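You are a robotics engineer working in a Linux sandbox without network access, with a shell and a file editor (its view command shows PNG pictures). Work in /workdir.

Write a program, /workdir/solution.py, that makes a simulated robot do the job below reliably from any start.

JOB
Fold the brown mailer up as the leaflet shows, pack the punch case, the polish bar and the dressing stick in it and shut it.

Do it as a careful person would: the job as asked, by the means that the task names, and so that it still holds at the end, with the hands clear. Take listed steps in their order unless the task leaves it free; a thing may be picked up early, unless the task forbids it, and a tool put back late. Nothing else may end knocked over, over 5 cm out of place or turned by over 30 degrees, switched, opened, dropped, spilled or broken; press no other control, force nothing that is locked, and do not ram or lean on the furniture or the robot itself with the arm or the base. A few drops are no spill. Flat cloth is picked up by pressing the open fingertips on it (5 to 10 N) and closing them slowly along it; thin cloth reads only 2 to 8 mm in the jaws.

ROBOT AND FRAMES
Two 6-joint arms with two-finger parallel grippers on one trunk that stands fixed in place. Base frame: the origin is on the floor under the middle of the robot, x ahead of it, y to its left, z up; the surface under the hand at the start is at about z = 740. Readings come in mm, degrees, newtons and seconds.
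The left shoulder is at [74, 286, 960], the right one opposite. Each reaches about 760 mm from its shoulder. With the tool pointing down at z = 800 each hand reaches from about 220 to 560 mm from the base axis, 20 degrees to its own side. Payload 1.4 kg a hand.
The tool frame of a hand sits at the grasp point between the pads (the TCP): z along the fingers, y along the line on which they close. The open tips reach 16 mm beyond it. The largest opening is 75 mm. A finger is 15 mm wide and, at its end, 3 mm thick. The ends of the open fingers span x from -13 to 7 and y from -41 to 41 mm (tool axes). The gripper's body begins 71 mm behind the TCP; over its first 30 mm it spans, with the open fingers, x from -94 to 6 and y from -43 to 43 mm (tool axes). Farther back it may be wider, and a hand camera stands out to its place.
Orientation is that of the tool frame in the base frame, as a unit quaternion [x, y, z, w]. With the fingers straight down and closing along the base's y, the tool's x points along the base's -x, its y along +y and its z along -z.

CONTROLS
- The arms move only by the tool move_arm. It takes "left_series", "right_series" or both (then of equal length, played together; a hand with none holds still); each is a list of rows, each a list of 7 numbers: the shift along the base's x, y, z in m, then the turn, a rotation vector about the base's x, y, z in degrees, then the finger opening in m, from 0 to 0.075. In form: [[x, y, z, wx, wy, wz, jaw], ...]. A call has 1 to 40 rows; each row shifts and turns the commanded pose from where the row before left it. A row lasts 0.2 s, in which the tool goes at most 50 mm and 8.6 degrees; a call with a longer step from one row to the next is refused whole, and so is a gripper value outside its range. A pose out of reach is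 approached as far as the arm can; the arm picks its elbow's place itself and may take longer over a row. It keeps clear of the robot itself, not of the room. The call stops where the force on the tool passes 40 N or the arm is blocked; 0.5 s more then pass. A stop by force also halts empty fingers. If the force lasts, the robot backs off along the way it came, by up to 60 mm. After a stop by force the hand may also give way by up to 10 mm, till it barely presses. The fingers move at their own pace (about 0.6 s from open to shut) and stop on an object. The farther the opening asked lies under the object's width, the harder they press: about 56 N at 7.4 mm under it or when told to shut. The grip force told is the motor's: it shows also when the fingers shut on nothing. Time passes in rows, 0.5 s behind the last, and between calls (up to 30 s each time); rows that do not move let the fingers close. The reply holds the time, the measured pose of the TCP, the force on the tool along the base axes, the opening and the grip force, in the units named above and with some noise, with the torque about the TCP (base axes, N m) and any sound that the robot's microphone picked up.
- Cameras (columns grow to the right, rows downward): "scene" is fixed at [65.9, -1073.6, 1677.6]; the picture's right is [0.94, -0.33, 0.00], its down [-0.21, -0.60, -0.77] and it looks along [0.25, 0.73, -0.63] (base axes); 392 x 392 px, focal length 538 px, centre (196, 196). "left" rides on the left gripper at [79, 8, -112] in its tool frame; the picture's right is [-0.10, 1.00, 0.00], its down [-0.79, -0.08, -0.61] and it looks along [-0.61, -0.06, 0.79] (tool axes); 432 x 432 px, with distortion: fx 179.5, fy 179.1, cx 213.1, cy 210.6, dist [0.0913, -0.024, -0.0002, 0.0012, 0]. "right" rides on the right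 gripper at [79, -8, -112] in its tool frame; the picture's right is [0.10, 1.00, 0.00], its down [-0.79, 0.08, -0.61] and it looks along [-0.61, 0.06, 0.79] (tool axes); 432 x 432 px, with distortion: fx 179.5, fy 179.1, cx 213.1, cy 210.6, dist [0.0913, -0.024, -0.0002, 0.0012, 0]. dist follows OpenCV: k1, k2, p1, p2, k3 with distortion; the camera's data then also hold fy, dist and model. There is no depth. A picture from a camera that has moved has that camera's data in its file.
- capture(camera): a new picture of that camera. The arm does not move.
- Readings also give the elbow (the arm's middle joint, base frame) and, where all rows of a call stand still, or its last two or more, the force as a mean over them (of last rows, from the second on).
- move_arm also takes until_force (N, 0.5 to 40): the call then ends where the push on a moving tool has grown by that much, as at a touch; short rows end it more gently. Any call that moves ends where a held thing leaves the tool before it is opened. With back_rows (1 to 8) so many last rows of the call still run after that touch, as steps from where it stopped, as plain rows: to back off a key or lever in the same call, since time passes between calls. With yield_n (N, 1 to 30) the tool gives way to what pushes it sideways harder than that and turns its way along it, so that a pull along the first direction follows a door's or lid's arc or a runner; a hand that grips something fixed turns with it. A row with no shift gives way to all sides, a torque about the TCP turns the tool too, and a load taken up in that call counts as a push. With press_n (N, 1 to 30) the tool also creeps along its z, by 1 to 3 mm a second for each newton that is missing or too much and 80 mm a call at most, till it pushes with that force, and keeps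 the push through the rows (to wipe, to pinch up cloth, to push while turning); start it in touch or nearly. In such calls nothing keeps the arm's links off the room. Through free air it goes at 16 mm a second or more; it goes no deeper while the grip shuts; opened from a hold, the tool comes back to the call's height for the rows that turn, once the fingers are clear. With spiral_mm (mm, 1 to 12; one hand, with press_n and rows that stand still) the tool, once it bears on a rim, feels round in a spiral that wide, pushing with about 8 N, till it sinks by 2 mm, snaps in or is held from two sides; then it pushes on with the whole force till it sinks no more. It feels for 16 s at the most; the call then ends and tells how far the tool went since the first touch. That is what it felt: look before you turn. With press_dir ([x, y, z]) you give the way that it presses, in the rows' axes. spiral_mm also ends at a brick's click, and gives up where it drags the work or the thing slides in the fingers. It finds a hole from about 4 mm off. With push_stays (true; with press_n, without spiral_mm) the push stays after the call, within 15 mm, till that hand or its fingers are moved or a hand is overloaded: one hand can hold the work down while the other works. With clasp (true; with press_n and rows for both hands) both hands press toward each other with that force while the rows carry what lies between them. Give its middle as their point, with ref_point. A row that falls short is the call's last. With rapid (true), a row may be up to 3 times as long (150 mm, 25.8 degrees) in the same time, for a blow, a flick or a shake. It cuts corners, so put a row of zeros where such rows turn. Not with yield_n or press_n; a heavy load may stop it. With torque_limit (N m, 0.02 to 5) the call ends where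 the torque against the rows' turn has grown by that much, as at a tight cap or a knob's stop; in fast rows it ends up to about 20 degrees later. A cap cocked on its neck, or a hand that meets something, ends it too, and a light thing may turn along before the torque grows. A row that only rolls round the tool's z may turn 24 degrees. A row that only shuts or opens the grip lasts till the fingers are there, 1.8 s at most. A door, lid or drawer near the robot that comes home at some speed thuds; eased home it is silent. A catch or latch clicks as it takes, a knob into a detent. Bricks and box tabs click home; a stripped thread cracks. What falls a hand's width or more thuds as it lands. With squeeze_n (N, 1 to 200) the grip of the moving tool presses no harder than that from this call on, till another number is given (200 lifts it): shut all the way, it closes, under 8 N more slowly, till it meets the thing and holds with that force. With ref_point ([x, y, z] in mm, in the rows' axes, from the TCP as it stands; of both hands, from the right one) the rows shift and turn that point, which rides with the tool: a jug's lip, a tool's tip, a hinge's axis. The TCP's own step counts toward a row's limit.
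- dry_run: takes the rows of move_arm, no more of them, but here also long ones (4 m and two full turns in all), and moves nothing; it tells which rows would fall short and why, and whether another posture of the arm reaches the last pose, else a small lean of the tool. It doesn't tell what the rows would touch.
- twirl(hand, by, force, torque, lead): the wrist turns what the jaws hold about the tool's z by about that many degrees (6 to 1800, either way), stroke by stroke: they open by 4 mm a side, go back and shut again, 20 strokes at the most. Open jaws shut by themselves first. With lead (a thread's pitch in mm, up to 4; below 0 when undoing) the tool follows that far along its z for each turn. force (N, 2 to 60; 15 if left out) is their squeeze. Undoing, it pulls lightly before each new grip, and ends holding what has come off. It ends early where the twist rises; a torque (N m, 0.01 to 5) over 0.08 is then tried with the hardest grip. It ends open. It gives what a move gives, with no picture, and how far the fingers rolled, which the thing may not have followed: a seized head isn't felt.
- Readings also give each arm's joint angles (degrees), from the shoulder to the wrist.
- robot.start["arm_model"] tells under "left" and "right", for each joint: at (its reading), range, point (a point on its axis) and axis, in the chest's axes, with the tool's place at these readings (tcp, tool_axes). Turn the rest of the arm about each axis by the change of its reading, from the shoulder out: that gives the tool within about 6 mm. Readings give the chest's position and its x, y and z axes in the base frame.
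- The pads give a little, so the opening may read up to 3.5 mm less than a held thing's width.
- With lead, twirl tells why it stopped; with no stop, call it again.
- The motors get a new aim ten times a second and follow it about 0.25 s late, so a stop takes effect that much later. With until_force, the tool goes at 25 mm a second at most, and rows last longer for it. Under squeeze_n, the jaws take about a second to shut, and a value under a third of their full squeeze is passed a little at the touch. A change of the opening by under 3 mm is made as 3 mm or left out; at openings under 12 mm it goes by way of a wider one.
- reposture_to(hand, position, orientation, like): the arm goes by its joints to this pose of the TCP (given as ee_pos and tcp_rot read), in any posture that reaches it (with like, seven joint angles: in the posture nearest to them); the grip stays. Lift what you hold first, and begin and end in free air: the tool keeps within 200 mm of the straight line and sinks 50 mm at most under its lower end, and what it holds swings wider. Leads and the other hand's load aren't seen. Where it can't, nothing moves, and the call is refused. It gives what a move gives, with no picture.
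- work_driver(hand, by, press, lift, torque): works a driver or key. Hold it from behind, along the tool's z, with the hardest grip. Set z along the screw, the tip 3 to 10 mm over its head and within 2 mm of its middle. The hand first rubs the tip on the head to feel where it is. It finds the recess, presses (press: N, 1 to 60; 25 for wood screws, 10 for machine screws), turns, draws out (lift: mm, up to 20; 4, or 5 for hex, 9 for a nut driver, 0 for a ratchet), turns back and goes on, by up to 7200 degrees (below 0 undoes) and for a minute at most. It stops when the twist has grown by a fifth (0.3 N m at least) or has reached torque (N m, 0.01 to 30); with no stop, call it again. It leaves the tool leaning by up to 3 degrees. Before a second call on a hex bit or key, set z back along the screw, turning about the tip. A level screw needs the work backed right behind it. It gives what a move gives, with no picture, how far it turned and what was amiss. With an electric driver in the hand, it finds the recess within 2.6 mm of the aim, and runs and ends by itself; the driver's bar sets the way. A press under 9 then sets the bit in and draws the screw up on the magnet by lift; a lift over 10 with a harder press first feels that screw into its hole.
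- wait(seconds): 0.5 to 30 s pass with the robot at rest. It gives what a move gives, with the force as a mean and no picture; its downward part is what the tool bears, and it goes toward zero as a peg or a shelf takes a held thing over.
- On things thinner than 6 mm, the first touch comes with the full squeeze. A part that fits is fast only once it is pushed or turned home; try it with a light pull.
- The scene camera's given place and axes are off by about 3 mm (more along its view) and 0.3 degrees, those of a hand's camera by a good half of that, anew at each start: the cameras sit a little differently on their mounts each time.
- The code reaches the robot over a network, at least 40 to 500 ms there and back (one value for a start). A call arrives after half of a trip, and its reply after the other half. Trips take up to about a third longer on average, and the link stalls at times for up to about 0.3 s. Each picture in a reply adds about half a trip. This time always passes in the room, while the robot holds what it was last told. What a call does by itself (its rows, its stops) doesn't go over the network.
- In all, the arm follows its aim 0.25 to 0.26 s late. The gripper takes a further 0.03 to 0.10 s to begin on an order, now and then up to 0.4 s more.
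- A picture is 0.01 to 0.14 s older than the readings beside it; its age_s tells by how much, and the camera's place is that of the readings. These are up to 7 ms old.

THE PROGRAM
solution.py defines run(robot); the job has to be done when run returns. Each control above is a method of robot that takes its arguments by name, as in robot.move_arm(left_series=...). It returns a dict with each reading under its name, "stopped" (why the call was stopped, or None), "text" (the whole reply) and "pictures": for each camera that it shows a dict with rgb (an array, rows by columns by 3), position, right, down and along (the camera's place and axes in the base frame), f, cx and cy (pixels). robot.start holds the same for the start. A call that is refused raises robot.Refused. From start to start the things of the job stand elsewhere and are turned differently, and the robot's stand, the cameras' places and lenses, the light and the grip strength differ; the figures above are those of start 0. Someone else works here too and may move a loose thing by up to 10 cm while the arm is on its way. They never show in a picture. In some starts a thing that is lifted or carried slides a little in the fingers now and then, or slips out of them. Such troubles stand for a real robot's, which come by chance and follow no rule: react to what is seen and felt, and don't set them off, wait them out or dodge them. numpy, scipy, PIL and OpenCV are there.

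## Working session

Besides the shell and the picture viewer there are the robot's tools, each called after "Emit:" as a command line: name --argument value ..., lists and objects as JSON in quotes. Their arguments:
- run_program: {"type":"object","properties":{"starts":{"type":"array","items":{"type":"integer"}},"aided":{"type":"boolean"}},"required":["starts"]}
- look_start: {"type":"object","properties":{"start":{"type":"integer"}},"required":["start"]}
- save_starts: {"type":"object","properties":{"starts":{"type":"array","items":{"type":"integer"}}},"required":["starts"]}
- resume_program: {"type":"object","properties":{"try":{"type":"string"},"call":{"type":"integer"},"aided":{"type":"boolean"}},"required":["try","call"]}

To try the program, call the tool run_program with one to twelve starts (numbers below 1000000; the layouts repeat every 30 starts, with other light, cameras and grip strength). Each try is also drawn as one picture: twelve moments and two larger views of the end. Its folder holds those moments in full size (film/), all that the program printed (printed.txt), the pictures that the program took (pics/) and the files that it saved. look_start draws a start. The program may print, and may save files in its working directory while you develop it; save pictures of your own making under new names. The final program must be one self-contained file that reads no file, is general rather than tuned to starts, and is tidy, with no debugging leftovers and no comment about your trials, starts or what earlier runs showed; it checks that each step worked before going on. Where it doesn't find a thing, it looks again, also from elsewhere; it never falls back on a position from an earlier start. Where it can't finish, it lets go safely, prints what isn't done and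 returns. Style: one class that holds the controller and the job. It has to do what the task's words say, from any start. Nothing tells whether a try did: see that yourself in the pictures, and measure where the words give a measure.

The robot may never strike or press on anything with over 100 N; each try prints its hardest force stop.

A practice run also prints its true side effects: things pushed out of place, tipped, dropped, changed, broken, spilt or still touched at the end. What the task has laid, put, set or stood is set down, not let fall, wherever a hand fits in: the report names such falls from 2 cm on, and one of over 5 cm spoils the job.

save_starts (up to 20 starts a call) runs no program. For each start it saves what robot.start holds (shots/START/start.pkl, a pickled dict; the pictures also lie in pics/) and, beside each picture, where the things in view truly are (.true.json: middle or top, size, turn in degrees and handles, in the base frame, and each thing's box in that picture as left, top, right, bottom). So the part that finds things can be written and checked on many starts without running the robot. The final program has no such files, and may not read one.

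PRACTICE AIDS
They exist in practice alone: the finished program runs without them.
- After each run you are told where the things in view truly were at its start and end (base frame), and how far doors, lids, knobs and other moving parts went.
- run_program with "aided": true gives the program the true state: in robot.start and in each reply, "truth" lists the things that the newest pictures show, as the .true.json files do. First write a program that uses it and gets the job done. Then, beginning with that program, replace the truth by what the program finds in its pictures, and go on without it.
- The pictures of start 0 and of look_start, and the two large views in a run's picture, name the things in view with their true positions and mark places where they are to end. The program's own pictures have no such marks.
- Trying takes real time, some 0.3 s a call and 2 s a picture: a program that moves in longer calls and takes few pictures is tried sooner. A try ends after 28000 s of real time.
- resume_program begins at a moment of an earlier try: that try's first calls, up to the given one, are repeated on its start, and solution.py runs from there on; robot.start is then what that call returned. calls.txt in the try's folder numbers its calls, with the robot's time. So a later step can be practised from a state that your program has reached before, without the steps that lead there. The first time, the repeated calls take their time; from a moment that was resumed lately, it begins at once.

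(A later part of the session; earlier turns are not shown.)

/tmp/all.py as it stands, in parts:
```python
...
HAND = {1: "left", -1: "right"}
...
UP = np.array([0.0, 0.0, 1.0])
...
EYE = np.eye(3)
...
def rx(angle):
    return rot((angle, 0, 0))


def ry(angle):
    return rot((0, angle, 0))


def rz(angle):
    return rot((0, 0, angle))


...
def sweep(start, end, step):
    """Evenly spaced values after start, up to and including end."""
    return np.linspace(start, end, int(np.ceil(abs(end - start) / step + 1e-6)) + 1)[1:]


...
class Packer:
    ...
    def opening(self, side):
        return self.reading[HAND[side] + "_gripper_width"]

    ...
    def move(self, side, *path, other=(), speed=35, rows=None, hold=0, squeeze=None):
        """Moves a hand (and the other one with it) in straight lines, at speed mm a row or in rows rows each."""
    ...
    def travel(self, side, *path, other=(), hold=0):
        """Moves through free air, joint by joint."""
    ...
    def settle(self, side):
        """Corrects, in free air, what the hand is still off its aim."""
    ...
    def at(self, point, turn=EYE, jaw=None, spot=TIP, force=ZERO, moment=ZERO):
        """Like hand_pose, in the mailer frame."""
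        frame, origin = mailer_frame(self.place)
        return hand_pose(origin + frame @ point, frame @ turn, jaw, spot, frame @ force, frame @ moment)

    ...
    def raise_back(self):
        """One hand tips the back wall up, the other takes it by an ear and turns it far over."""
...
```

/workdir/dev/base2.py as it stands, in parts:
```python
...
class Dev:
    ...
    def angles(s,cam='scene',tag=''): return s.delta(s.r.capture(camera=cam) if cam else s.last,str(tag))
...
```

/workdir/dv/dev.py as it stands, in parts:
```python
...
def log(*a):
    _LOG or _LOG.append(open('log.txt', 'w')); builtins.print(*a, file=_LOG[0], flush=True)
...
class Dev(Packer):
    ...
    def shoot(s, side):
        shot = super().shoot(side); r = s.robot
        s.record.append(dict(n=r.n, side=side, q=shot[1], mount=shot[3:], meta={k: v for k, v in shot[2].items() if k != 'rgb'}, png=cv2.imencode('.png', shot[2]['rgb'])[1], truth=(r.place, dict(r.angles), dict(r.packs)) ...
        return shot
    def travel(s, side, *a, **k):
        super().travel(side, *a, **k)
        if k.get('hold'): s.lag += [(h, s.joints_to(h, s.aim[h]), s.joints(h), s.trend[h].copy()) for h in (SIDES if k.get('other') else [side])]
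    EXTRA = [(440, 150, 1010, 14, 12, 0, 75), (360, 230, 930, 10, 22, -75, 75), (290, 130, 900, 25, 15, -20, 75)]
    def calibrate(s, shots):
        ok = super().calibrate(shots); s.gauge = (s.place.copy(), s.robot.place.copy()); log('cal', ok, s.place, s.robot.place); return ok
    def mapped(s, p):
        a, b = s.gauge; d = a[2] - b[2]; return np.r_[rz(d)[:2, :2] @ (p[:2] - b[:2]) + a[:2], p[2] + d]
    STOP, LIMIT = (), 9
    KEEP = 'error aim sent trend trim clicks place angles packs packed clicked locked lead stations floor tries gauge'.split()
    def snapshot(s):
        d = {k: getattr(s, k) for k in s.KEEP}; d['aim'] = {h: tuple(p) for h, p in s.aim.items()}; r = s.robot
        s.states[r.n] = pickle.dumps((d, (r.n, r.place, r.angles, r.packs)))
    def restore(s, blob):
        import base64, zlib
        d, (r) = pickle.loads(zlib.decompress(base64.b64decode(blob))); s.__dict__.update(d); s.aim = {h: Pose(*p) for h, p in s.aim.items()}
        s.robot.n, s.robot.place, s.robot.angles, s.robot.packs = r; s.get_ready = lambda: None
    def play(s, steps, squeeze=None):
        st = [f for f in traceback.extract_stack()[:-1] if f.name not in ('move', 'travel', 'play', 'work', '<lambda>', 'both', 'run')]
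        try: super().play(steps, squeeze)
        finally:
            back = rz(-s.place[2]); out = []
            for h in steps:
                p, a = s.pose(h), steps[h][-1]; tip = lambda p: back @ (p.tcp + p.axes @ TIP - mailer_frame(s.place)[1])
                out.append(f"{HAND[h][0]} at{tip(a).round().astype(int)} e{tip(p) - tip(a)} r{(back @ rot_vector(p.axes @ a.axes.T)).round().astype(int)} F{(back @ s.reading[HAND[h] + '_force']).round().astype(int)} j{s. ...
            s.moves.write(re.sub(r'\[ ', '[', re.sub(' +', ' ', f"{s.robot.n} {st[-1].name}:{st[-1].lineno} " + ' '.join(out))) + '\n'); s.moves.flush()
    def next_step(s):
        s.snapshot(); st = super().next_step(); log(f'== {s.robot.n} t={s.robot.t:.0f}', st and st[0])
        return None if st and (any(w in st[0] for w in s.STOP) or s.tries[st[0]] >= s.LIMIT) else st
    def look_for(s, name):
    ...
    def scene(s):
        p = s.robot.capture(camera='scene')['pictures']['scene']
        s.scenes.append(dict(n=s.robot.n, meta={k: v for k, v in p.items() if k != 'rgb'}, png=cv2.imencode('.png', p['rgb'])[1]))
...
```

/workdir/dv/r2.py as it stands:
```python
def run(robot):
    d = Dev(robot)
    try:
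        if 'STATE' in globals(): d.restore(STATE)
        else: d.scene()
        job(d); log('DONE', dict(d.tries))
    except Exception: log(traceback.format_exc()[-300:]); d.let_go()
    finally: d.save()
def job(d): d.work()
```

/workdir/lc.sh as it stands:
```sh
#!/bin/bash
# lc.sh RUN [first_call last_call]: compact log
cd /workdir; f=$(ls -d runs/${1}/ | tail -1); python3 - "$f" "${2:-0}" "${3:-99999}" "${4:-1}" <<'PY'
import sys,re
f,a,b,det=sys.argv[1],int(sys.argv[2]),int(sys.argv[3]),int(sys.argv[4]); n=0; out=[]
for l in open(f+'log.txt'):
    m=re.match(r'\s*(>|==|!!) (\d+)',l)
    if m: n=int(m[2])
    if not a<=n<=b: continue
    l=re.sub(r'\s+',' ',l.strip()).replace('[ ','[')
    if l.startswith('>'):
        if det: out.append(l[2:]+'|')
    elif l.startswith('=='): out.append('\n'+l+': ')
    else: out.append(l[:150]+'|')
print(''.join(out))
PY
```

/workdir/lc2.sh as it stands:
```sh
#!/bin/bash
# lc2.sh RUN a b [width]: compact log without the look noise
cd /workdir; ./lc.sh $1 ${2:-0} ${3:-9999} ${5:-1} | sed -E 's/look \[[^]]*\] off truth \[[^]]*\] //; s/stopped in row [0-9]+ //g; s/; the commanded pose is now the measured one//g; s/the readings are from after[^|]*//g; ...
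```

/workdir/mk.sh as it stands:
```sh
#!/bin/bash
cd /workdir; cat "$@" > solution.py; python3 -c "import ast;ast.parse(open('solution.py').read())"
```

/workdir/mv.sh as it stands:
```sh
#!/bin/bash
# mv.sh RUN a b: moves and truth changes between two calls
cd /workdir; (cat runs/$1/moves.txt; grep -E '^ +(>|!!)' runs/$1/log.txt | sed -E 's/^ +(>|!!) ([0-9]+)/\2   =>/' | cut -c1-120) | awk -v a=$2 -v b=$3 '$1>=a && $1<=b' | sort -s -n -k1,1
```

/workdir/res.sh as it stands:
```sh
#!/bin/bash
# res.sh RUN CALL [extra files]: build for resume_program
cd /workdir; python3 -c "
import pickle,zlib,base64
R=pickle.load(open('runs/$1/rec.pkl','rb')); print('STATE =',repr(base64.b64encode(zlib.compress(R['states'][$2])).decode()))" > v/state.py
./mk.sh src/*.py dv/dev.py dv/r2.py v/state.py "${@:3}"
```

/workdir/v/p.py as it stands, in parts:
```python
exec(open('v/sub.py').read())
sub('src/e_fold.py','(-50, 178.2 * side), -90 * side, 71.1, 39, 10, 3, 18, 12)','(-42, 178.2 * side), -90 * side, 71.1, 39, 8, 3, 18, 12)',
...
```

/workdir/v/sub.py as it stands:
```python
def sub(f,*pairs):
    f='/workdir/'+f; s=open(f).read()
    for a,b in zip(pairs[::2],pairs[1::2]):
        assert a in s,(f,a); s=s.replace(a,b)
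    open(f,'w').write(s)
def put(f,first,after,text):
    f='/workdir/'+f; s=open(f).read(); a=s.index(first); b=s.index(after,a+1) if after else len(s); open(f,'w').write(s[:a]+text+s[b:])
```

View /workdir/v/a.png

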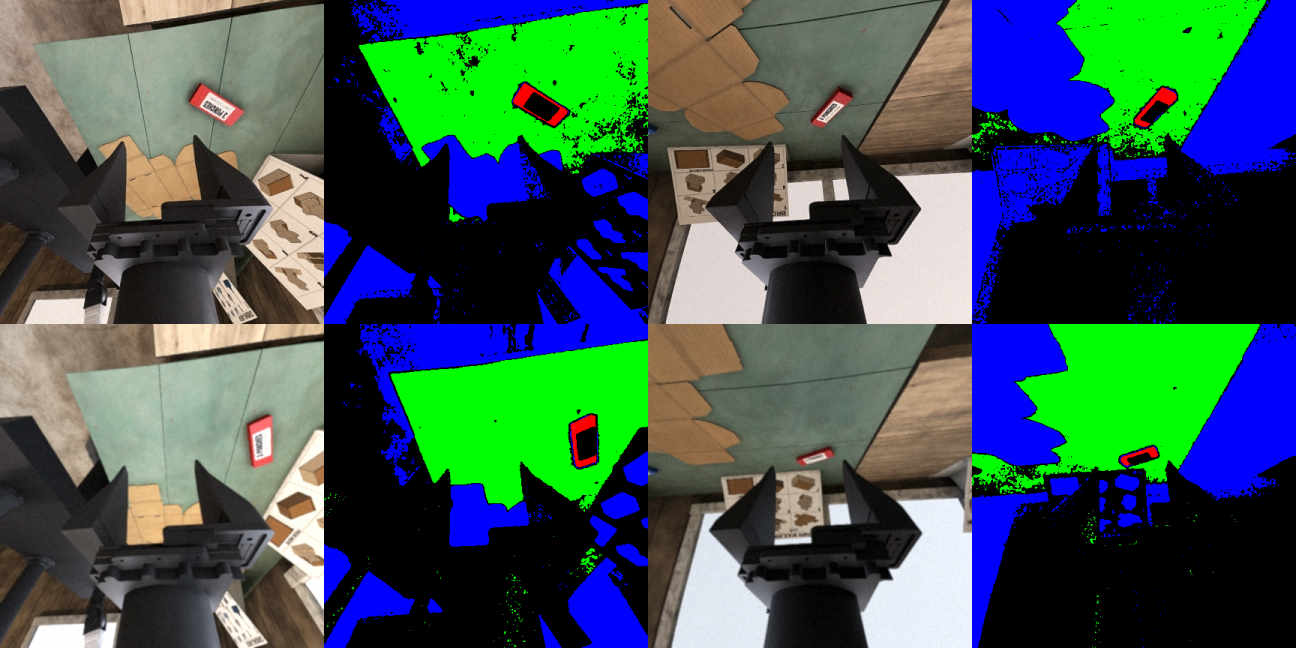

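```bash
cd /workdir && ./mv.sh 089_start1 307 318; echo; ./mv.sh 089_start13 323 334; ./mv.sh 089_start13 348 360; echo; ./mv.sh 089_start23 231 242; ./lc2.sh 089_start4 0 9999 260
```

```text
307 raise_back:997 l at[90 117 90] e[7.7 -1.6 -0. ] r[0 1 0] F[-7 3 0] j74.7/0
308 pinch:875 l at[100 125 29] e[5.9 -2.1 0.9] r[0 1 0] F[-9 2 1] j69.7/0
309 pinch:876 l at[100 125 7] e[4.3 -1.4 -0.6] r[0 2 0] F[3 -1 1] j69.7/0
310 settle:723 l at[100 125 7] e[-0.9 1.8 -5. ] r[0 0 0] F[-3 1 0] j69.7/0
311 settle:723 l at[100 125 7] e[-0.6 0.7 -1.1] r[0 0 0] F[8 -3 -2] j69.7/0
312 settle:723 l at[100 125 7] e[0. -0.3 0.2] r[0 0 0] F[3 -1 -1] j69.7/0
313 pinch:878 l at[100 125 -1] e[0.2 -0.2 0.2] r[0 0 0] F[-2 0 16] j69.3/0
314 pinch:879 l at[100 125 5] e[-2.6 0.6 -1. ] r[-1 0 0] F[-2 0 16] j50.6/0
315 pinch:881 l at[83 125 30] e[-16.1 3.9 -10.3] r[0 5 -1] F[2 -2 9] j43.9/0
315   => m=[351  46  -2]
316 raise_back:1000 l at[83 125 33] e[-5.2 3.5 11. ] r[-1 0 0] F[-1 1 -2] j74.9/0
317 raise_back:1001 l at[100 125 100] e[1.3 0.5 -1.7] r[0 0 0] F[-5 3 -1] j74.9/0
318 withdraw:745 l at[7 145 190] e[5.8 -3.2 -1.2] r[-1 0 0] F[2 1 0] j74.9/0 r at[33 -234 190] e[1.9 -3.9 -9.9] r[0 0 0] F[-2 0 0] j74.6/0

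323 raise_back:997 r at[90 -117 90] e[3.4 3.1 -0.7] r[0 0 1] F[-4 -1 0] j74.5/0
324 pinch:875 r at[100 -125 29] e[5.2 3.8 0.1] r[0 0 0] F[-5 -2 0] j69.6/0
325 pinch:876 r at[100 -125 7] e[4.1 1.7 -0.5] r[0 1 1] F[1 1 2] j69.6/0
326 settle:723 r at[100 -125 7] e[-3. -1.5 -5.8] r[0 1 0] F[2 1 -2] j69.6/0
327 settle:723 r at[100 -125 7] e[-1.3 -1. -1.8] r[0 0 0] F[0 0 -2] j69.6/0
328 settle:723 r at[100 -125 7] e[0. -0.2 -0.2] r[0 0 0] F[0 1 -1] j69.6/0
329 pinch:878 r at[100 -125 -1] e[1.1 1.4 -2. ] r[0 0 0] F[-3 0 17] j69.3/0
330 pinch:879 r at[100 -125 5] e[-0.4 1.3 -1.6] r[0 0 0] F[4 1 13] j60.3/14
330   => back=10
331 pinch:881 r at[83 -125 30] e[-12.3 -3.1 -11.2] r[-1 3 1] F[2 0 10] j46.4/0
331   => back=14 m=[343 -48   5] tilt=4
332 raise_back:1000 r at[83 -125 33] e[1.6 0.5 8.9] r[0 -1 0] F[1 2 2] j74.5/0
332   => tilt=11
333 raise_back:1001 r at[100 -125 100] e[1. 0.9 1. ] r[0 -1 0] F[5 4 0] j74.5/0
333   => tilt=13
334 withdraw:745 l at[34 236 190] e[2.3 3.7 -4.5] r[0 0 0] F[-2 0 0] j75.0/0 r at[7 -143 190] e[3.1 2.9 0. ] r[0 0 1] F[1 -1 1] j74.5/0
334   => tilt=13
348 raise_back:997 r at[90 -117 90] e[5.3 1. 0.1] r[-1 0 0] F[4 1 -1] j74.5/0
348   => tilt=13
349 pinch:875 r at[100 -125 29] e[4.6 1.2 1.3] r[0 0 1] F[-1 -1 2] j69.5/0
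349   => tilt=13
350 pinch:876 r at[100 -125 7] e[5.1 -0.7 1. ] r[0 0 1] F[2 1 1] j69.5/0
350   => tilt=13
351 settle:723 r at[100 -125 7] e[-2.7 -1.7 -4.6] r[-1 1 0] F[8 3 -3] j69.5/0
351   => tilt=13
352 settle:723 r at[100 -125 7] e[-0.9 -0.5 -0.9] r[0 0 0] F[8 3 -1] j69.5/0
352   => tilt=13
353 settle:723 r at[100 -125 7] e[-0.6 -1. -1.5] r[0 0 0] F[2 2 0] j69.5/0
353   => tilt=13
354 settle:723 r at[100 -125 7] e[1.7 0.9 0.7] r[0 0 0] F[-6 -2 0] j69.5/0
354   => tilt=13
355 pinch:878 r at[100 -125 -1] e[-0.1 0.1 -2.5] r[0 0 0] F[-7 -2 19] j69.1/0
355   => tilt=13
356 pinch:879 r at[100 -125 5] e[-2. 1.4 -1.9] r[1 0 0] F[4 2 16] j63.4/15
356   => tilt=5
357 pinch:881 r at[83 -125 30] e[-2.5 -2.7 1.6] r[0 0 0] F[4 2 8] j48.4/11
357   => back=63 rbaea=-6 m=[347 -47   4]
358 raise_back:1000 r at[83 -125 33] e[-1.4 -1.1 3.9] r[0 0 0] F[-2 0 -1] j74.5/0
358   => back=17 rbaea=-1 m=[343 -48   5] tilt=9
359 raise_back:1001 r at[100 -125 100] e[-1. 1.4 -0.2] r[0 0 0] F[8 4 0] j74.5/0
359   => tilt=17
360 withdraw:745 l at[44 236 190] e[3.3 4. -4.2] r[0 0 0] F[-1 -1 -2] j75.0/0 r at[9 -142 190] e[2.4 3.3 -1.4] r[0 0 1] F[2 1 1] j74.5/0
360   => tilt=17

231 raise_back:997 r at[90 -117 90] e[1.9 0.1 1.7] r[0 0 0] F[5 2 1] j74.7/0
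232 pinch:875 r at[100 -125 29] e[-0.2 -0.7 2.2] r[0 0 0] F[-6 -2 1] j69.9/0
233 pinch:876 r at[100 -125 7] e[-0.8 -1.9 0.8] r[0 0 0] F[3 2 0] j69.9/0
234 settle:723 r at[100 -125 7] e[-1.7 -2. -0.5] r[0 1 0] F[-3 -1 0] j69.9/0
235 settle:723 r at[100 -125 7] e[0.3 -0.7 -1.6] r[0 0 0] F[2 1 0] j69.9/0
236 settle:723 r at[100 -125 7] e[-0.7 -0.6 -1.9] r[0 0 0] F[1 1 1] j69.9/0
237 settle:723 r at[100 -125 7] e[-0.7 -0.3 -1.2] r[0 0 0] F[-4 -2 1] j69.9/0
238 pinch:878 r at[100 -125 -1] e[-0.3 -0.2 -3.3] r[0 0 0] F[-2 0 19] j69.6/0
239 pinch:879 r at[100 -125 5] e[-2.1 -0.3 -3.3] r[0 1 0] F[4 3 13] j62.2/12
239   => back=9
240 pinch:881 r at[83 -125 30] e[-3.5 -0.2 -5.4] r[1 1 0] F[0 1 15] j61.8/11
240   => back=61 rbaea=-9
241 raise_back:1004 l at[90 160 61] e[-1.3 1.8 -5. ] r[0 0 0] F[1 1 -1] j35.9/0
242 raise_back:1005 l at[84 131 48] e[-1.4 0.7 -3.7] r[1 0 0] F[1 0 1] j35.9/0
0 m=[308 -28 -21]|cal True [307.2 -25.9 -20.4] [308. -28. -21.]|pack punch [438.9 391.1 5.4] true [444. 386. 748. -177. 0.]|pack polis [356.9 -326.8 156.6] true [355. -327. 748. -23. 0.]|pack dress [588.3 -292.1 46. ] true [588. -296. 748. -135. 0.]|
== 47 t=73 slide the polish bar: pack polis [344. -354.5 151.4] true [343. -355. 748. -30. 0.]|moved [0. -0.2 0.1]|
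== 72 t=101 slide the dressing stick: pack dress [546.7 -292. 46.7] true [546. -295. 748. -135. 0.]|moved [-0.1 0.1 0. ]|
== 98 t=131 to: crease the front wall: 102 m=[369 27 -21]|moved [-9.4 -10.4 1.1]|
== 121 t=162 crease the front wall: 129 front=9|130 front=40|131 front=13|moved [-0.9 0.6 0.1]|
== 146 t=200 raise the front wall: 160 front=83|161 front=136|162 lfrea=-3 rfrea=-3|165 front=90 m=[379 22 -23]|!! 165 ['(left hand): LEFT']|166 tilt=4|167 front=78 m=[379 18 -23]|moved [11.4 -10.1 -1.5]|
== 181 t=250 to: raise the back wall: 185 front=87 m=[361 40 -5]|187 m=[354 46 -4]|190 front=78|moved [-0.7 1.4 0.2]|
== 205 t=282 raise the back wall: 212 back=9|213 back=12|214 tilt=11|215 tilt=11|216 tilt=11|217 tilt=11|218 tilt=11|219 tilt=11|220 tilt=11|221 tilt=11|222 tilt=11|223 tilt=11|224 tilt=11|225 tilt=11|226 tilt=11|227 tilt=11|228 tilt=11|229 tilt=11|moved [-3. 
== 229 t=322 raise the back wall: 230 tilt=11|231 tilt=11|232 tilt=11|233 tilt=11|234 tilt=11|235 tilt=11|236 tilt=11|237 tilt=11|239 back=62 lbaea=-6 m=[356 45 -2]|242 lbaea=-2 rbaea=5|243 back=58|245 back=148 lbaea=-26 rbaea=-36 m=[334 49 -5]|246 back=82 rba
== 262 t=380 to: fold the left ears in: 266 front=87 m=[395 -5 0]|267 back=75|268 m=[391 -6 0]|271 front=78|moved [-1. -4. 0.1]|
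== 286 t=412 fold the left ears in: 296 lbaea=133|297 back=70 lbaea=156|298 lbaea=80|301 front=74 lfrea=143|302 lfrea=161|303 lfrea=84|moved [0.6 0.4 0. ]|
== 319 t=472 fold the right ears in: 328 back=73 rbaea=134|329 rbaea=152|330 rbaea=79|333 rfrea=151|334 rfrea=172|335 rfrea=90|moved [0. -0.3 -0. ]|
== 351 t=531 stand the front wall up: 354 lfrea=90 m=[389 -5 -2]|355 front=87|357 front=79 lfrea=84|moved [-1.8 1.9 -1.2]|
== 371 t=559 roll the right wall in: 380 rin=10|381 rbaea=94 rin=40|382 rin=13|383 rbaea=79|387 lbaea=89|388 back=87 m=[391 -8 0]|391 rin=16|392 rbaea=88 rou=80 rto=7 rin=26|393 rou=83 rin=23 m=[389 -5 -2]|394 rfrea=94 rou=90 rto=64 rin=65|395 rfrea=90 rto=55 
== 438 t=663 roll the left wall in: 445 lin=9|446 lbaea=88 lin=40|447 lin=14|448 lbaea=80|457 lfrea=88 lbaea=88 lou=76 lto=8 lin=28|458 lou=80 lin=25|459 lou=89 lto=86 lin=40|460 lto=78 lin=101 m=[391 -2 -2]|!! 460 ['(left hand): LEFT']|461 lto=81 lin=98|!! 46
== 487 t=743 pack the punch case: pack punch [440.6 387.9 3.3] true [444. 386. 748. -177. 0.]|moved [-0.1 0.1 -0. ]|
== 523 t=791 pack the polish bar: pack polis [344.7 -354.2 151.4] true [343. -355. 748. -30. 0.]|moved [0. -0.1 0. ]|
== 559 t=839 pack the dressing stick: pack dress [546.5 -291.3 46.7] true [546. -295. 748. -135. 0.]|moved [-0.1 -0.2 -0.1]|
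== 594 t=886 bend the left wing: 605 lwi=168|606 lwi=88|moved [-2. 0.4 0.2]|
== 622 t=930 bend the right wing: 628 back=90|630 rwi=170 m=[387 -1 -2]|631 rwi=90|moved [-1.6 -0.3 0.4]|
== 647 t=970 bend the tuck flap: 663 lid=3 tuck=76|664 tuck=40|665 tuck=37|moved [1. -0.2 0.6]|
== 681 t=1018 shut the lid: 689 lid=31 tuck=76|690 lid=48 tuck=112|691 lid=66|692 tuck=104|693 lid=91 tuck=88|moved [0. -0.1 0. ]|
== 709 t=1062 None: DONE {'slide the polish bar': 1, 'slide the dressing stick': 1, 'to: crease the front wall': 1, 'crease the front wall': 1, 'rai|
```

```bash
cd /workdir && python3 - <<'E'
exec(open('v/sub.py').read())
f='dv/dev.py' if 'def play' in open('dv/dev.py').read() else 'dv/r2.py'
sub(f,"s.moves.flush()\n","s.moves.flush()\n        if st[-1].name in s.SNAP:\n            for h in s.SNAPCAM or steps: s.shoot(h) if h else s.scene()\n")
sub(f,"STOP, LIMIT = (), 9","STOP, LIMIT, SNAP, SNAPCAM = (), 9, (), ()")
E
cat > v/j.py <<'E'
def job(d):
    d.SNAP=('pinch',); d.EXTRA=[]; d.raise_back()
E
./res.sh 089_start1 306 v/j.py; cat mont.py | head -30
```

```text
import sys,glob,cv2,numpy as np
# mont.py run cam [cols scale crop(x0,y0,x1,y1) first last]
run=sorted(glob.glob(f'runs/{sys.argv[1]}*'))[-1]; cam=sys.argv[2]
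kw=dict(a.split('=') for a in sys.argv[3:])
fs=sorted(glob.glob(f'{run}/pics/*_{cam}.png')) if cam!='film' else sorted(glob.glob(f'{run}/film/*.png'))
if 'n' in kw:
    ns=set(int(x) for x in kw['n'].split(',')); fs=[f for f in fs if int(f.split('/')[-1].split('_')[0]) in ns]
if 'r' in kw:
    a,b=map(int,kw['r'].split(',')); fs=[f for f in fs if a<=int(f.split('/')[-1].split('_')[0])<=b]
if 'last' in kw: fs=fs[-int(kw['last']):]
ims=[]
for f in fs:
    im=cv2.imread(f)
    if 'left' in f or 'right' in f: im=im[::-1,::-1].copy()
    if cam=='*': im=cv2.resize(im,(432,432))
    if 'c' in kw: x0,y0,x1,y1=map(int,kw['c'].split(',')); im=im[y0:y1,x0:x1]
    s=float(kw.get('s',1)); im=cv2.resize(im,None,fx=s,fy=s,interpolation=cv2.INTER_CUBIC if s>1 else cv2.INTER_AREA)
    cv2.putText(im,f.split('/')[-1][:-4],(3,14),0,0.5,(0,255,255),1); ims.append(im)
k=int(kw.get('k',4))
while len(ims)%k: ims.append(0*ims[0])
out=np.vstack([np.hstack(ims[i:i+k]) for i in range(0,len(ims),k)]); cv2.imwrite(kw.get('o','v/a.png'),out); print(run,out.shape)
```

Emit:
resume_program --try "089_start1" --call 306 --aided true

```text
start 1: the program ran to its end; ended at 489 s after 16 calls; force stops 0; side effects: none; picture: runs/090_start1/film.png
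truly, at the start (base frame, mm): brown mailer middle [345.0, 160.0, 741.0], turned -102.0 degrees; punch case middle [586.0, 430.0, 748.0], turned 37.0 degrees; brown mailer inside top [349.0, 159.0, 743.0], turned -102.0 degrees; polish bar middle [291.0, -225.0, 748.0], turned 131.0 degrees; dressing stick middle [383.0, -233.0, 748.0], turned 87.0 degrees; brown mailer right inner wall middle [303.0, -50.0, 741.0], turned to 0.0 degrees (shut 90.0, open 0.0); brown mailer right wall top middle [311.0, -12.0, 741.0], turned to 0.0 degrees (shut 90.0, open 0.0); brown mailer right outer wall middle [318.0, 27.0, 741.0], turned to -0.0 degrees (shut 90.0, open 0.0); brown mailer right front ear middle [229.0, 60.0, 741.0], turned to -0.0 degrees (shut 90.0, open 0.0); brown mailer left front ear middle [277.0, 297.0, 741.0], turned to -0.0 degrees (shut 90.0, open 0.0); brown mailer right back ear middle [413.0, 22.0, 741.0], turned to 0.0 degrees (shut 90.0, open 0.0); brown mailer left outer wall middle [372.0, 292.0, 741.0], turned to -0.0 degrees (shut 90.0, open 0.0); brown mailer front wall middle [252.0, 179.0, 741.0], turned to -0.0 degrees (shut 90.0, open 0.0); brown mailer left wall top middle [380.0, 331.0, 741.0], turned to 0.0 degrees (shut 90.0, open 0.0); brown mailer left back ear middle [462.0, 260.0, 741.0], turned to 0.0 degrees (shut 90.0, open 0.0); brown mailer left inner wall middle [388.0, 369.0, 741.0], turned to 0.0 degrees (shut 90.0, open 0.0)
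truly, at the end (base frame, mm): brown mailer middle [349.0, 48.0, 742.0], turned -92.0 degrees; punch case middle [529.0, 413.0, 748.0], turned 37.0 degrees; brown mailer inside top [353.0, 48.0, 743.0], turned -92.0 degrees; polish bar middle [277.0, -342.0, 748.0], turned 132.0 degrees; dressing stick middle [497.0, -253.0, 748.0], turned 81.0 degrees; brown mailer left back ear middle [447.0, 165.0, 742.0], turned to 0.1 degrees (shut 90.0, open 0.0); brown mailer left lid wing middle [542.0, 155.0, 742.0], turned to 1.3 degrees (shut 90.0, open 0.0); brown mailer left outer wall middle [354.0, 183.0, 741.0], turned to -0.0 degrees (shut 90.0, open 0.0); brown mailer back wall middle [444.0, 44.0, 742.0], turned to 0.0 degrees (shut 90.0, open 0.0); brown mailer left wall top middle [355.0, 222.0, 742.0], turned to 0.1 degrees (shut 90.0, open 0.0); brown mailer lid middle [538.0, 41.0, 742.0], turned to 0.1 degrees (shut 90.0, open 0.0); brown mailer left inner wall middle [357.0, 262.0, 742.0], turned to 0.1 degrees (shut 90.0, open 0.0); brown mailer left front ear middle [289.0, 171.0, 776.0], turned to -0.8 degrees (shut 90.0, open 0.0); brown mailer right inner wall middle [341.0, -166.0, 742.0], turned to 0.1 degrees (shut 90.0, open 0.0); brown mailer right wall top middle [342.0, -127.0, 742.0], turned to -0.1 degrees (shut 90.0, open 0.0); brown mailer right front ear middle [279.0, -71.0, 776.0], turned to -0.8 degrees (shut 90.0, open 0.0)
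truly, parts that move: brown mailer right inner wall turns from 90 (shut) to 0 (open) degrees: 0 at the start, 0 to 0.1 on the way, 0.1 at the end; brown mailer right wall top turns from 90 (shut) to 0 (open) degrees: 0 at the start, -0.1 to 0 on the way, -0.1 at the end; brown mailer right outer wall turns from 90 (shut) to 0 (open) degrees: -0 at the start, -0.1 to 0.3 on the way, 0 at the end; brown mailer right front ear turns from 90 (shut) to 0 (open) degrees: -0 at the start, -10 to -0 on the way, -0.8 at the end; brown mailer left front ear turns from 90 (shut) to 0 (open) degrees: -0 at the start, -10 to 0.1 on the way, -0.8 at the end; brown mailer right back ear turns from 90 (shut) to 0 (open) degrees: 0 at the start, 0 to 0.1 on the way, 0.1 at the end; brown mailer left outer wall turns from 90 (shut) to 0 (open) degrees: -0 at the start, -0 to 0.4 on the way, -0 at the end; brown mailer front wall turns from 90 (shut) to 0 (open) degrees: -0 at the start, -0 to 141.3 on the way, 81.1 at the end
```

```bash
cd /workdir && python3 mont.py 090_start1 left last=4 c=126,190,306,310 s=3.2 k=2; cat runs/090_start1/moves.txt | cut -c1-110
```

```text
runs/090_start1 (768, 1152, 3)
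307 raise_back:997 l at[90 117 90] e[7.7 -2.3 0.8] r[0 1 0] F[-3 2 0] j74.7/0
308 pinch:875 l at[100 125 29] e[5.9 -3.3 0.6] r[0 1 0] F[-7 2 1] j69.7/0
310 pinch:876 l at[100 125 7] e[3.8 -1.3 -0.9] r[0 1 0] F[-7 2 2] j69.7/0
312 settle:723 l at[100 125 7] e[-0.7 1. -4.6] r[0 1 0] F[4 -1 -1] j69.7/0
313 settle:723 l at[100 125 7] e[-0.9 0.7 -1.4] r[0 0 0] F[3 0 0] j69.7/0
314 settle:723 l at[100 125 7] e[-0.4 0.5 0.4] r[0 0 0] F[2 0 -1] j69.7/0
315 pinch:878 l at[100 125 -1] e[1.2 -0.2 0.1] r[0 -1 0] F[2 -1 18] j69.7/0
317 pinch:879 l at[100 125 5] e[-2.1 -0. 0.4] r[-1 0 0] F[3 -2 14] j60.0/11
319 pinch:881 l at[83 125 30] e[-17.6 6.1 -10. ] r[0 5 -1] F[2 -1 6] j44.0/0
321 raise_back:1000 l at[83 125 33] e[-6.3 6.1 11.5] r[-1 0 0] F[0 0 -1] j74.9/0
322 raise_back:1001 l at[100 125 100] e[3.3 2.5 -1.2] r[0 0 0] F[-1 1 -4] j74.9/0
```

View /workdir/v/a.png

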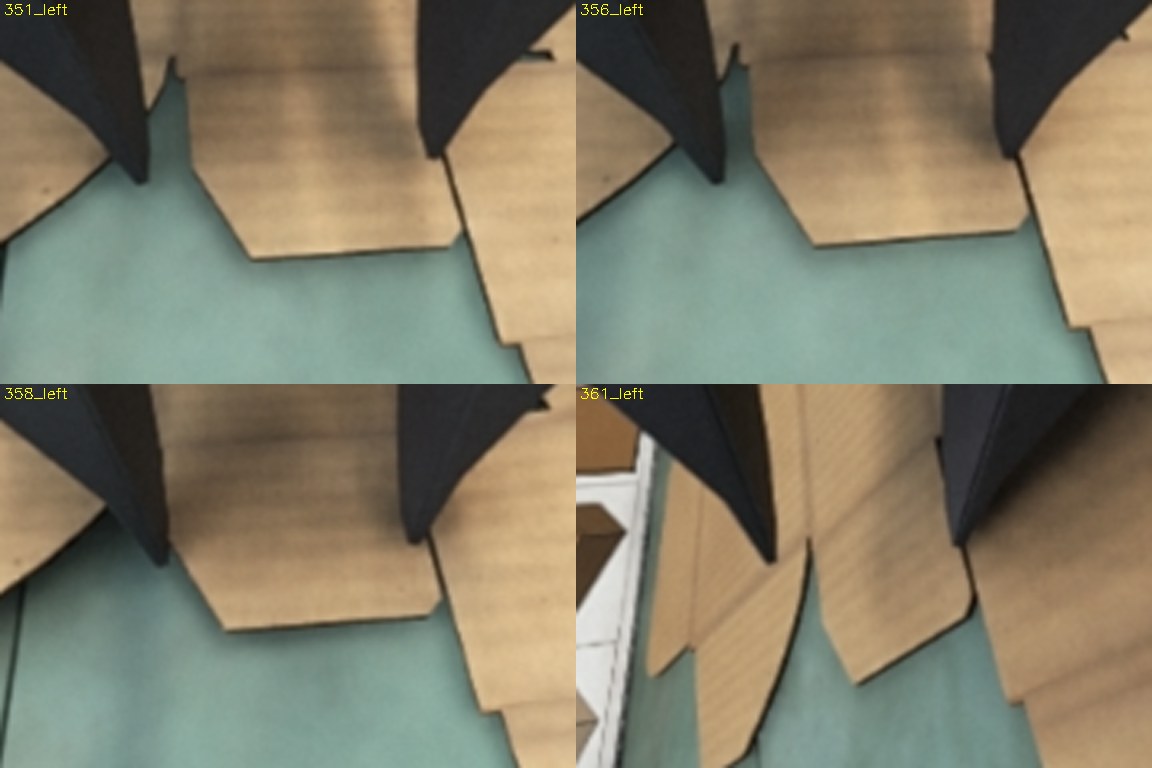

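```bash
cd /workdir && cat > v/j.py <<'E'
def trial(self, side, lean0, near0, press, squeeze, inset=6, tilt=-3, top=10, y=117):
    hinge, azimuth, length = (59, y*side), 180, 69.5
    jaw = min(75, length - inset + 6.5)
    spot = ({1: 7, 0: -1, -1: -9}[np.sign(tilt)], -side * jaw / 2, 16)
    point = np.array([*hinge, 0]) - inset * rz(azimuth)[:, 0]
    def pose(height, lean, opening=None, far=0, near=0):
        turn = rz(azimuth) @ ry(lean) @ rx(side * tilt) @ rz(90 * side)
        across = turn[:, 1] * side * (jaw + 1)
        return self.at(point + height * UP, turn, opening, spot, -(far + near) * UP, np.cross(across, -near * UP) / 1000)
    out=[]
    def note(): out.append(f"j{self.opening(side):.1f}/{self.reading[HAND[side]+'_gripper_force']:.0f} b{self.robot.angles['back']:.1f} e{self.robot.angles['back ear',side]:.0f}")
    self.move(side, pose(30, -2.6, jaw), squeeze=200); self.shoot(side); self.place=self.mapped(self.robot.place)
    self.move(side, pose(10, lean0), speed=15); self.settle(side)
    self.move(side, pose(0, lean0), pose(0, lean0, None, press, near0), speed=4, hold=1)
    self.move(side, *[pose(0, lean0, jaw - 25, press, near0)]*5, rows=1, squeeze=squeeze); note()
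    self.move(side, *[pose(0, lean, jaw - 25, press) for lean in sweep(lean0, 1, 0.5)], rows=1); note()
    self.move(side, *[pose(0, lean, None, press, -2) for lean in (2, 4, 7, top)], rows=1); note()
    self.move(side, self.aim[side], hold=10); note()
    self.move(side, pose(0, 2, None, press), pose(2, 0, 75), rows=2, hold=2, squeeze=200)
    log((lean0, near0, press, squeeze, inset, tilt), *out, sep=' | ')
def job(d):
    side=d.lead; d.travel(side, d.at((-20, 117 * side, 140), EYE, 75), d.at((90, 117 * side, 90), rz(-90 * side)))
    for a in [(-2.6,1,17,16),(-2.6,1,17,10),(-4,2,17,16),(-4,2,17,10),(-5,3,18,12),(-4,2,12,8),(-4,2,17,12,4),(-4,2,17,12,6,0),(-4,2,17,12,6,3),(-4,2,22,20)]: trial(d, side, *a)
E
./res.sh 089_start1 306 v/j.py
```

```text
(no output)
```

Emit:
resume_program --try "089_start1" --call 306 --aided true

```text
start 1: the program ran to its end; ended at 496 s after 16 calls; force stops 0; side effects: none; picture: runs/091_start1/film.png
truly, at the start (base frame, mm): brown mailer middle [345.0, 160.0, 741.0], turned -102.0 degrees; punch case middle [586.0, 430.0, 748.0], turned 37.0 degrees; brown mailer inside top [349.0, 159.0, 743.0], turned -102.0 degrees; polish bar middle [291.0, -225.0, 748.0], turned 131.0 degrees; dressing stick middle [383.0, -233.0, 748.0], turned 87.0 degrees; brown mailer right inner wall middle [303.0, -50.0, 741.0], turned to 0.0 degrees (shut 90.0, open 0.0); brown mailer right wall top middle [311.0, -12.0, 741.0], turned to 0.0 degrees (shut 90.0, open 0.0); brown mailer right outer wall middle [318.0, 27.0, 741.0], turned to -0.0 degrees (shut 90.0, open 0.0); brown mailer right front ear middle [229.0, 60.0, 741.0], turned to -0.0 degrees (shut 90.0, open 0.0); brown mailer left front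 ear middle [277.0, 297.0, 741.0], turned to -0.0 degrees (shut 90.0, open 0.0); brown mailer right back ear middle [413.0, 22.0, 741.0], turned to 0.0 degrees (shut 90.0, open 0.0); brown mailer left outer wall middle [372.0, 292.0, 741.0], turned to -0.0 degrees (shut 90.0, open 0.0); brown mailer front wall middle [252.0, 179.0, 741.0], turned to -0.0 degrees (shut 90.0, open 0.0); brown mailer left wall top middle [380.0, 331.0, 741.0], turned to 0.0 degrees (shut 90.0, open 0.0); brown mailer left back ear middle [462.0, 260.0, 741.0], turned to 0.0 degrees (shut 90.0, open 0.0); brown mailer left inner wall middle [388.0, 369.0, 741.0], turned to 0.0 degrees (shut 90.0, open 0.0)
truly, at the end (base frame, mm): brown mailer middle [359.0, 45.0, 741.0], turned -95.0 degrees; punch case middle [529.0, 413.0, 748.0], turned 37.0 degrees; brown mailer inside top [363.0, 44.0, 743.0], turned -95.0 degrees; polish bar middle [277.0, -342.0, 748.0], turned 132.0 degrees; dressing stick middle [497.0, -253.0, 748.0], turned 81.0 degrees; brown mailer left back ear middle [463.0, 158.0, 742.0], turned to 0.0 degrees (shut 90.0, open 0.0); brown mailer left lid wing middle [557.0, 143.0, 742.0], turned to 0.5 degrees (shut 90.0, open 0.0); brown mailer left outer wall middle [370.0, 179.0, 741.0], turned to -0.0 degrees (shut 90.0, open 0.0); brown mailer left wall top middle [373.0, 219.0, 742.0], turned to 0.1 degrees (shut 90.0, open 0.0); brown mailer back wall middle [454.0, 37.0, 742.0], turned to 0.0 degrees (shut 90.0, open 0.0); brown mailer left inner wall middle [376.0, 258.0, 742.0], turned to 0.1 degrees (shut 90.0, open 0.0); brown mailer left front ear middle [305.0, 171.0, 776.0], turned to -0.8 degrees (shut 90.0, open 0.0); brown mailer lid middle [548.0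, 29.0, 742.0], turned to -0.0 degrees (shut 90.0, open 0.0); brown mailer front wall middle [295.0, 50.0, 777.0], turned to 81.4 degrees (shut 90.0, open 0.0); brown mailer tuck flap middle [638.0, 22.0, 741.0], turned to 0.0 degrees (shut 90.0, open 0.0); brown mailer right back ear middle [443.0, -84.0, 742.0], turned to 0.1 degrees (shut 90.0, open 0.0)
truly, parts that move: brown mailer right inner wall turns from 90 (shut) to 0 (open) degrees: 0 at the start, 0 to 0.1 on the way, 0.1 at the end; brown mailer right wall top turns from 90 (shut) to 0 (open) degrees: 0 at the start, -0.1 to 0 on the way, -0.1 at the end; brown mailer right outer wall turns from 90 (shut) to 0 (open) degrees: -0 at the start, -0 to -0 on the way, 0 at the end; brown mailer right front ear turns from 90 (shut) to 0 (open) degrees: -0 at the start, -0.9 to -0 on the way, -0.9 at the end; brown mailer left front ear turns from 90 (shut) to 0 (open) degrees: -0 at the start, -0.8 to -0 on the way, -0.8 at the end; brown mailer right back ear turns from 90 (shut) to 0 (open) degrees: 0 at the start, 0 to 0.1 on the way, 0.1 at the end; brown mailer left outer wall turns from 90 (shut) to 0 (open) degrees: -0 at the start, -0 to 0.2 on the way, -0 at the end; brown mailer front wall turns from 90 (shut) to 0 (open) degrees: -0 at the start, -0 to 81.8 on the way, 81.4 at the end
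```

```bash
cd /workdir && grep -v '^   >' runs/091_start1/log.txt | cut -c1-200; grep -h back= runs/090_start1/log.txt
```

```text
                                         ~~~~~^^^^^^^^^^^^^
  File "solution.py", line 1601, in trial
    log((lean0, near0, press, squeeze, inset, tilt), *out, sep=' | ')
    ~~~^^^^^^^^^^^^^^^^^^^^^^^^^^^^^^^^^^^^^^^^^^^^^^^^^^^^^^^^^^^^^^
TypeError: log() got an unexpected keyword argument 'sep'

   > 317 back=9
   > 319 back=0 m=[349  48  -2]
```

```bash
cd /workdir && sed -i "s/, \*out, sep=' | ')/, ' | '.join(out))/" v/j.py && ./res.sh 089_start1 306 v/j.py
```

```text
(no output)
```

Emit:
resume_program --try "089_start1" --call 306 --aided true

```text
start 1: the program ran to its end; ended at 703 s after 115 calls; force stops 0; side effects: none; picture: runs/092_start1/film.png
truly, at the start (base frame, mm): brown mailer middle [345.0, 160.0, 741.0], turned -102.0 degrees; punch case middle [586.0, 430.0, 748.0], turned 37.0 degrees; brown mailer inside top [349.0, 159.0, 743.0], turned -102.0 degrees; polish bar middle [291.0, -225.0, 748.0], turned 131.0 degrees; dressing stick middle [383.0, -233.0, 748.0], turned 87.0 degrees; brown mailer right inner wall middle [303.0, -50.0, 741.0], turned to 0.0 degrees (shut 90.0, open 0.0); brown mailer right wall top middle [311.0, -12.0, 741.0], turned to 0.0 degrees (shut 90.0, open 0.0); brown mailer right outer wall middle [318.0, 27.0, 741.0], turned to -0.0 degrees (shut 90.0, open 0.0); brown mailer right front ear middle [229.0, 60.0, 741.0], turned to -0.0 degrees (shut 90.0, open 0.0); brown mailer left front ear middle [277.0, 297.0, 741.0], turned to -0.0 degrees (shut 90.0, open 0.0); brown mailer right back ear middle [413.0, 22.0, 741.0], turned to 0.0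 degrees (shut 90.0, open 0.0); brown mailer left outer wall middle [372.0, 292.0, 741.0], turned to -0.0 degrees (shut 90.0, open 0.0); brown mailer front wall middle [252.0, 179.0, 741.0], turned to -0.0 degrees (shut 90.0, open 0.0); brown mailer left wall top middle [380.0, 331.0, 741.0], turned to 0.0 degrees (shut 90.0, open 0.0); brown mailer left back ear middle [462.0, 260.0, 741.0], turned to 0.0 degrees (shut 90.0, open 0.0); brown mailer left inner wall middle [388.0, 369.0, 741.0], turned to 0.0 degrees (shut 90.0, open 0.0)
truly, at the end (base frame, mm): brown mailer middle [374.0, 50.0, 741.0], turned -99.0 degrees; punch case middle [529.0, 413.0, 748.0], turned 37.0 degrees; brown mailer inside top [378.0, 50.0, 743.0], turned -99.0 degrees; polish bar middle [277.0, -342.0, 748.0], turned 132.0 degrees; dressing stick middle [497.0, -253.0, 748.0], turned 81.0 degrees; brown mailer left back ear middle [485.0, 156.0, 742.0], turned to 0.0 degrees (shut 90.0, open 0.0); brown mailer left lid wing middle [578.0, 135.0, 742.0], turned to 1.0 degrees (shut 90.0, open 0.0); brown mailer left outer wall middle [394.0, 184.0, 741.0], turned to 0.0 degrees (shut 90.0, open 0.0); brown mailer left wall top middle [400.0, 223.0, 742.0], turned to 0.1 degrees (shut 90.0, open 0.0); brown mailer back wall middle [469.0, 36.0, 742.0], turned to 0.0 degrees (shut 90.0, open 0.0); brown mailer left inner wall middle [406.0, 262.0, 742.0], turned to 0.1 degrees (shut 90.0, open 0.0); brown mailer lid middle [562.0, 22.0, 742.0], turned to 0.0 degrees (shut 90.0, open 0.0); brown mailer left front ear middle [328.0, 180.0, 776.0], turned to -0.7 degrees (shut 90.0, open 0.0); brown mailer right inner wall middle [342.0, -162.0, 742.0], turned to 0.1 degrees (shut 90.0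, open 0.0); brown mailer front wall middle [310.0, 60.0, 777.0], turned to 80.4 degrees (shut 90.0, open 0.0); brown mailer right wall top middle [348.0, -123.0, 742.0], turned to -0.1 degrees (shut 90.0, open 0.0)
truly, parts that move: brown mailer right inner wall turns from 90 (shut) to 0 (open) degrees: 0 at the start, 0 to 0.1 on the way, 0.1 at the end; brown mailer right wall top turns from 90 (shut) to 0 (open) degrees: 0 at the start, -0.1 to 0 on the way, -0.1 at the end; brown mailer right outer wall turns from 90 (shut) to 0 (open) degrees: -0 at the start, -0 to -0 on the way, 0 at the end; brown mailer right front ear turns from 90 (shut) to 0 (open) degrees: -0 at the start, -0.9 to -0 on the way, -0.9 at the end; brown mailer left front ear turns from 90 (shut) to 0 (open) degrees: -0 at the start, -0.8 to -0 on the way, -0.7 at the end; brown mailer right back ear turns from 90 (shut) to 0 (open) degrees: 0 at the start, 0 to 0.1 on the way, 0.1 at the end; brown mailer left outer wall turns from 90 (shut) to 0 (open) degrees: -0 at the start, -0.1 to 0.2 on the way, 0 at the end; brown mailer front wall turns from 90 (shut) to 0 (open) degrees: -0 at the start, -0 to 81.8 on the way, 80.4 at the end
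```

```bash
cd /workdir && grep -v '^   >' runs/092_start1/log.txt | cut -c1-200
```

```text
(-2.6, 1, 17, 16, 6, -3) j59.0/11 b0.1 e-0 | j59.0/12 b3.1 e-0 | j47.4/0 b0.0 e-0 | j44.3/0 b0.0 e-0
(-2.6, 1, 17, 10, 6, -3) j61.4/9 b0.1 e-0 | j61.3/9 b3.0 e-0 | j46.9/0 b0.1 e-0 | j43.8/0 b0.1 e-0
(-4, 2, 17, 16, 6, -3) j54.5/12 b0.1 e-0 | j46.4/0 b0.1 e-0 | j46.2/0 b0.1 e-0 | j46.1/0 b0.1 e-0
(-4, 2, 17, 10, 6, -3) j51.5/7 b0.1 e-0 | j44.1/0 b0.1 e-0 | j43.9/0 b0.1 e-0 | j43.9/0 b0.1 e-0
(-5, 3, 18, 12, 6, -3) j46.6/8 b0.1 e-0 | j45.0/0 b0.0 e-0 | j44.8/0 b0.0 e-0 | j44.8/0 b0.0 e-0
(-4, 2, 12, 8, 6, -3) j49.2/7 b0.0 e-0 | j44.3/0 b0.0 e-0 | j44.2/0 b0.0 e-0 | j44.2/0 b0.0 e-0
(-4, 2, 17, 12, 4, -3) j51.1/12 b0.1 e-0 | j47.3/0 b0.0 e-0 | j47.1/0 b0.0 e-0 | j47.1/0 b0.0 e-0
(-4, 2, 17, 12, 6, 0) j52.8/8 b0.1 e-0 | j46.2/0 b0.1 e-0 | j46.1/0 b0.1 e-0 | j46.0/0 b0.1 e-0
(-4, 2, 17, 12, 6, 3) j57.8/12 b0.1 e-0 | j57.8/11 b4.8 e-0 | j47.0/0 b0.0 e-0 | j43.8/0 b0.0 e-0
(-4, 2, 22, 20, 6, -3) j53.4/16 b0.1 e-0 | j44.8/0 b0.1 e-0 | j44.5/0 b0.1 e-0 | j44.5/0 b0.1 e-0
DONE {'slide the punch case': 1, 'slide the dressing stick': 1, 'slide the polish bar': 3, 'take the blank to where I crease the front wall': 2, 'crease the front wall': 1, 'raise the front wall': 1, 
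```

```bash
cd /workdir && cat > v/j.py <<'E'
def trial(self, side, lean0, near0, press, squeeze, D, inset=6, tilt=-3, top=11, y=117):
    hinge, azimuth, length = (59, y*side), 180, 69.5
    jaw = min(75, length - inset + 6.5); shut = length - inset - 1.5
    point = np.array([*hinge, 0]) - inset * rz(azimuth)[:, 0]
    def pose(height, lean, opening=None, far=0, near=0, span=jaw, drag=0):
        turn = rz(azimuth) @ ry(lean) @ rx(side * tilt) @ rz(90 * side)
        across = turn[:, 1] * side * (span + 1)
        spot = ({1: 7, 0: -1, -1: -9}[np.sign(tilt)], -side * span / 2, 16)
        return self.at(point + height * UP, turn, opening, spot, -(far + near) * UP + drag * rz(azimuth)[:, 0], np.cross(across, -near * UP) / 1000)
    out=[]
    def note(): out.append(f"j{self.opening(side):.1f}/{self.reading[HAND[side]+'_gripper_force']:.0f} b{self.robot.angles['back']:.1f} x{self.robot.place[0]-x0:.0f} F{self.reading[HAND[side]+'_force'][2]:.0f}")
    self.move(side, pose(30, -2.6, jaw), squeeze=200); self.shoot(side); self.place=self.mapped(self.robot.place); x0=self.robot.place[0]
    self.move(side, pose(10, lean0), speed=15); self.settle(side)
    self.move(side, pose(0, lean0), pose(0, lean0, None, press, near0), speed=4, hold=1)
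    self.move(side, *[pose(0, lean0, jaw - 25, press, 0, shut, D)]*5, rows=1, squeeze=squeeze); note()
    self.move(side, *[pose(0, lean, None, press, 0, shut, D) for lean in sweep(lean0, 1, 0.5)], rows=1); note()
    self.move(side, *[pose(0, lean, None, press, -2, shut, D) for lean in (2, 4, 7, top)], rows=1); note()
    self.move(side, self.aim[side], hold=10); note()
    self.move(side, pose(0, 2, None, press, 0, shut), pose(2, 0, 75), rows=2, hold=2, squeeze=200)
    log((lean0, near0, press, squeeze, D, inset, tilt), ' | '.join(out))
def job(d):
    side=d.lead; d.travel(side, d.at((-20, 117 * side, 140), EYE, 75), d.at((90, 117 * side, 90), rz(-90 * side)))
    for a in [(-2.6,1,17,12,0),(-2.6,1,17,12,4),(-2.6,0,22,12,4),(-2.6,0,22,16,4),(-2.6,0,22,9,4),(-2,0,22,12,4),(-1,0,22,12,4),(-3.5,0,22,12,4),(-2.6,0,22,12,7),(-2.6,0,22,12,4,6,3)]: trial(d, side, *a)
E
./res.sh 089_start1 306 v/j.py
```

```text
(no output)
```

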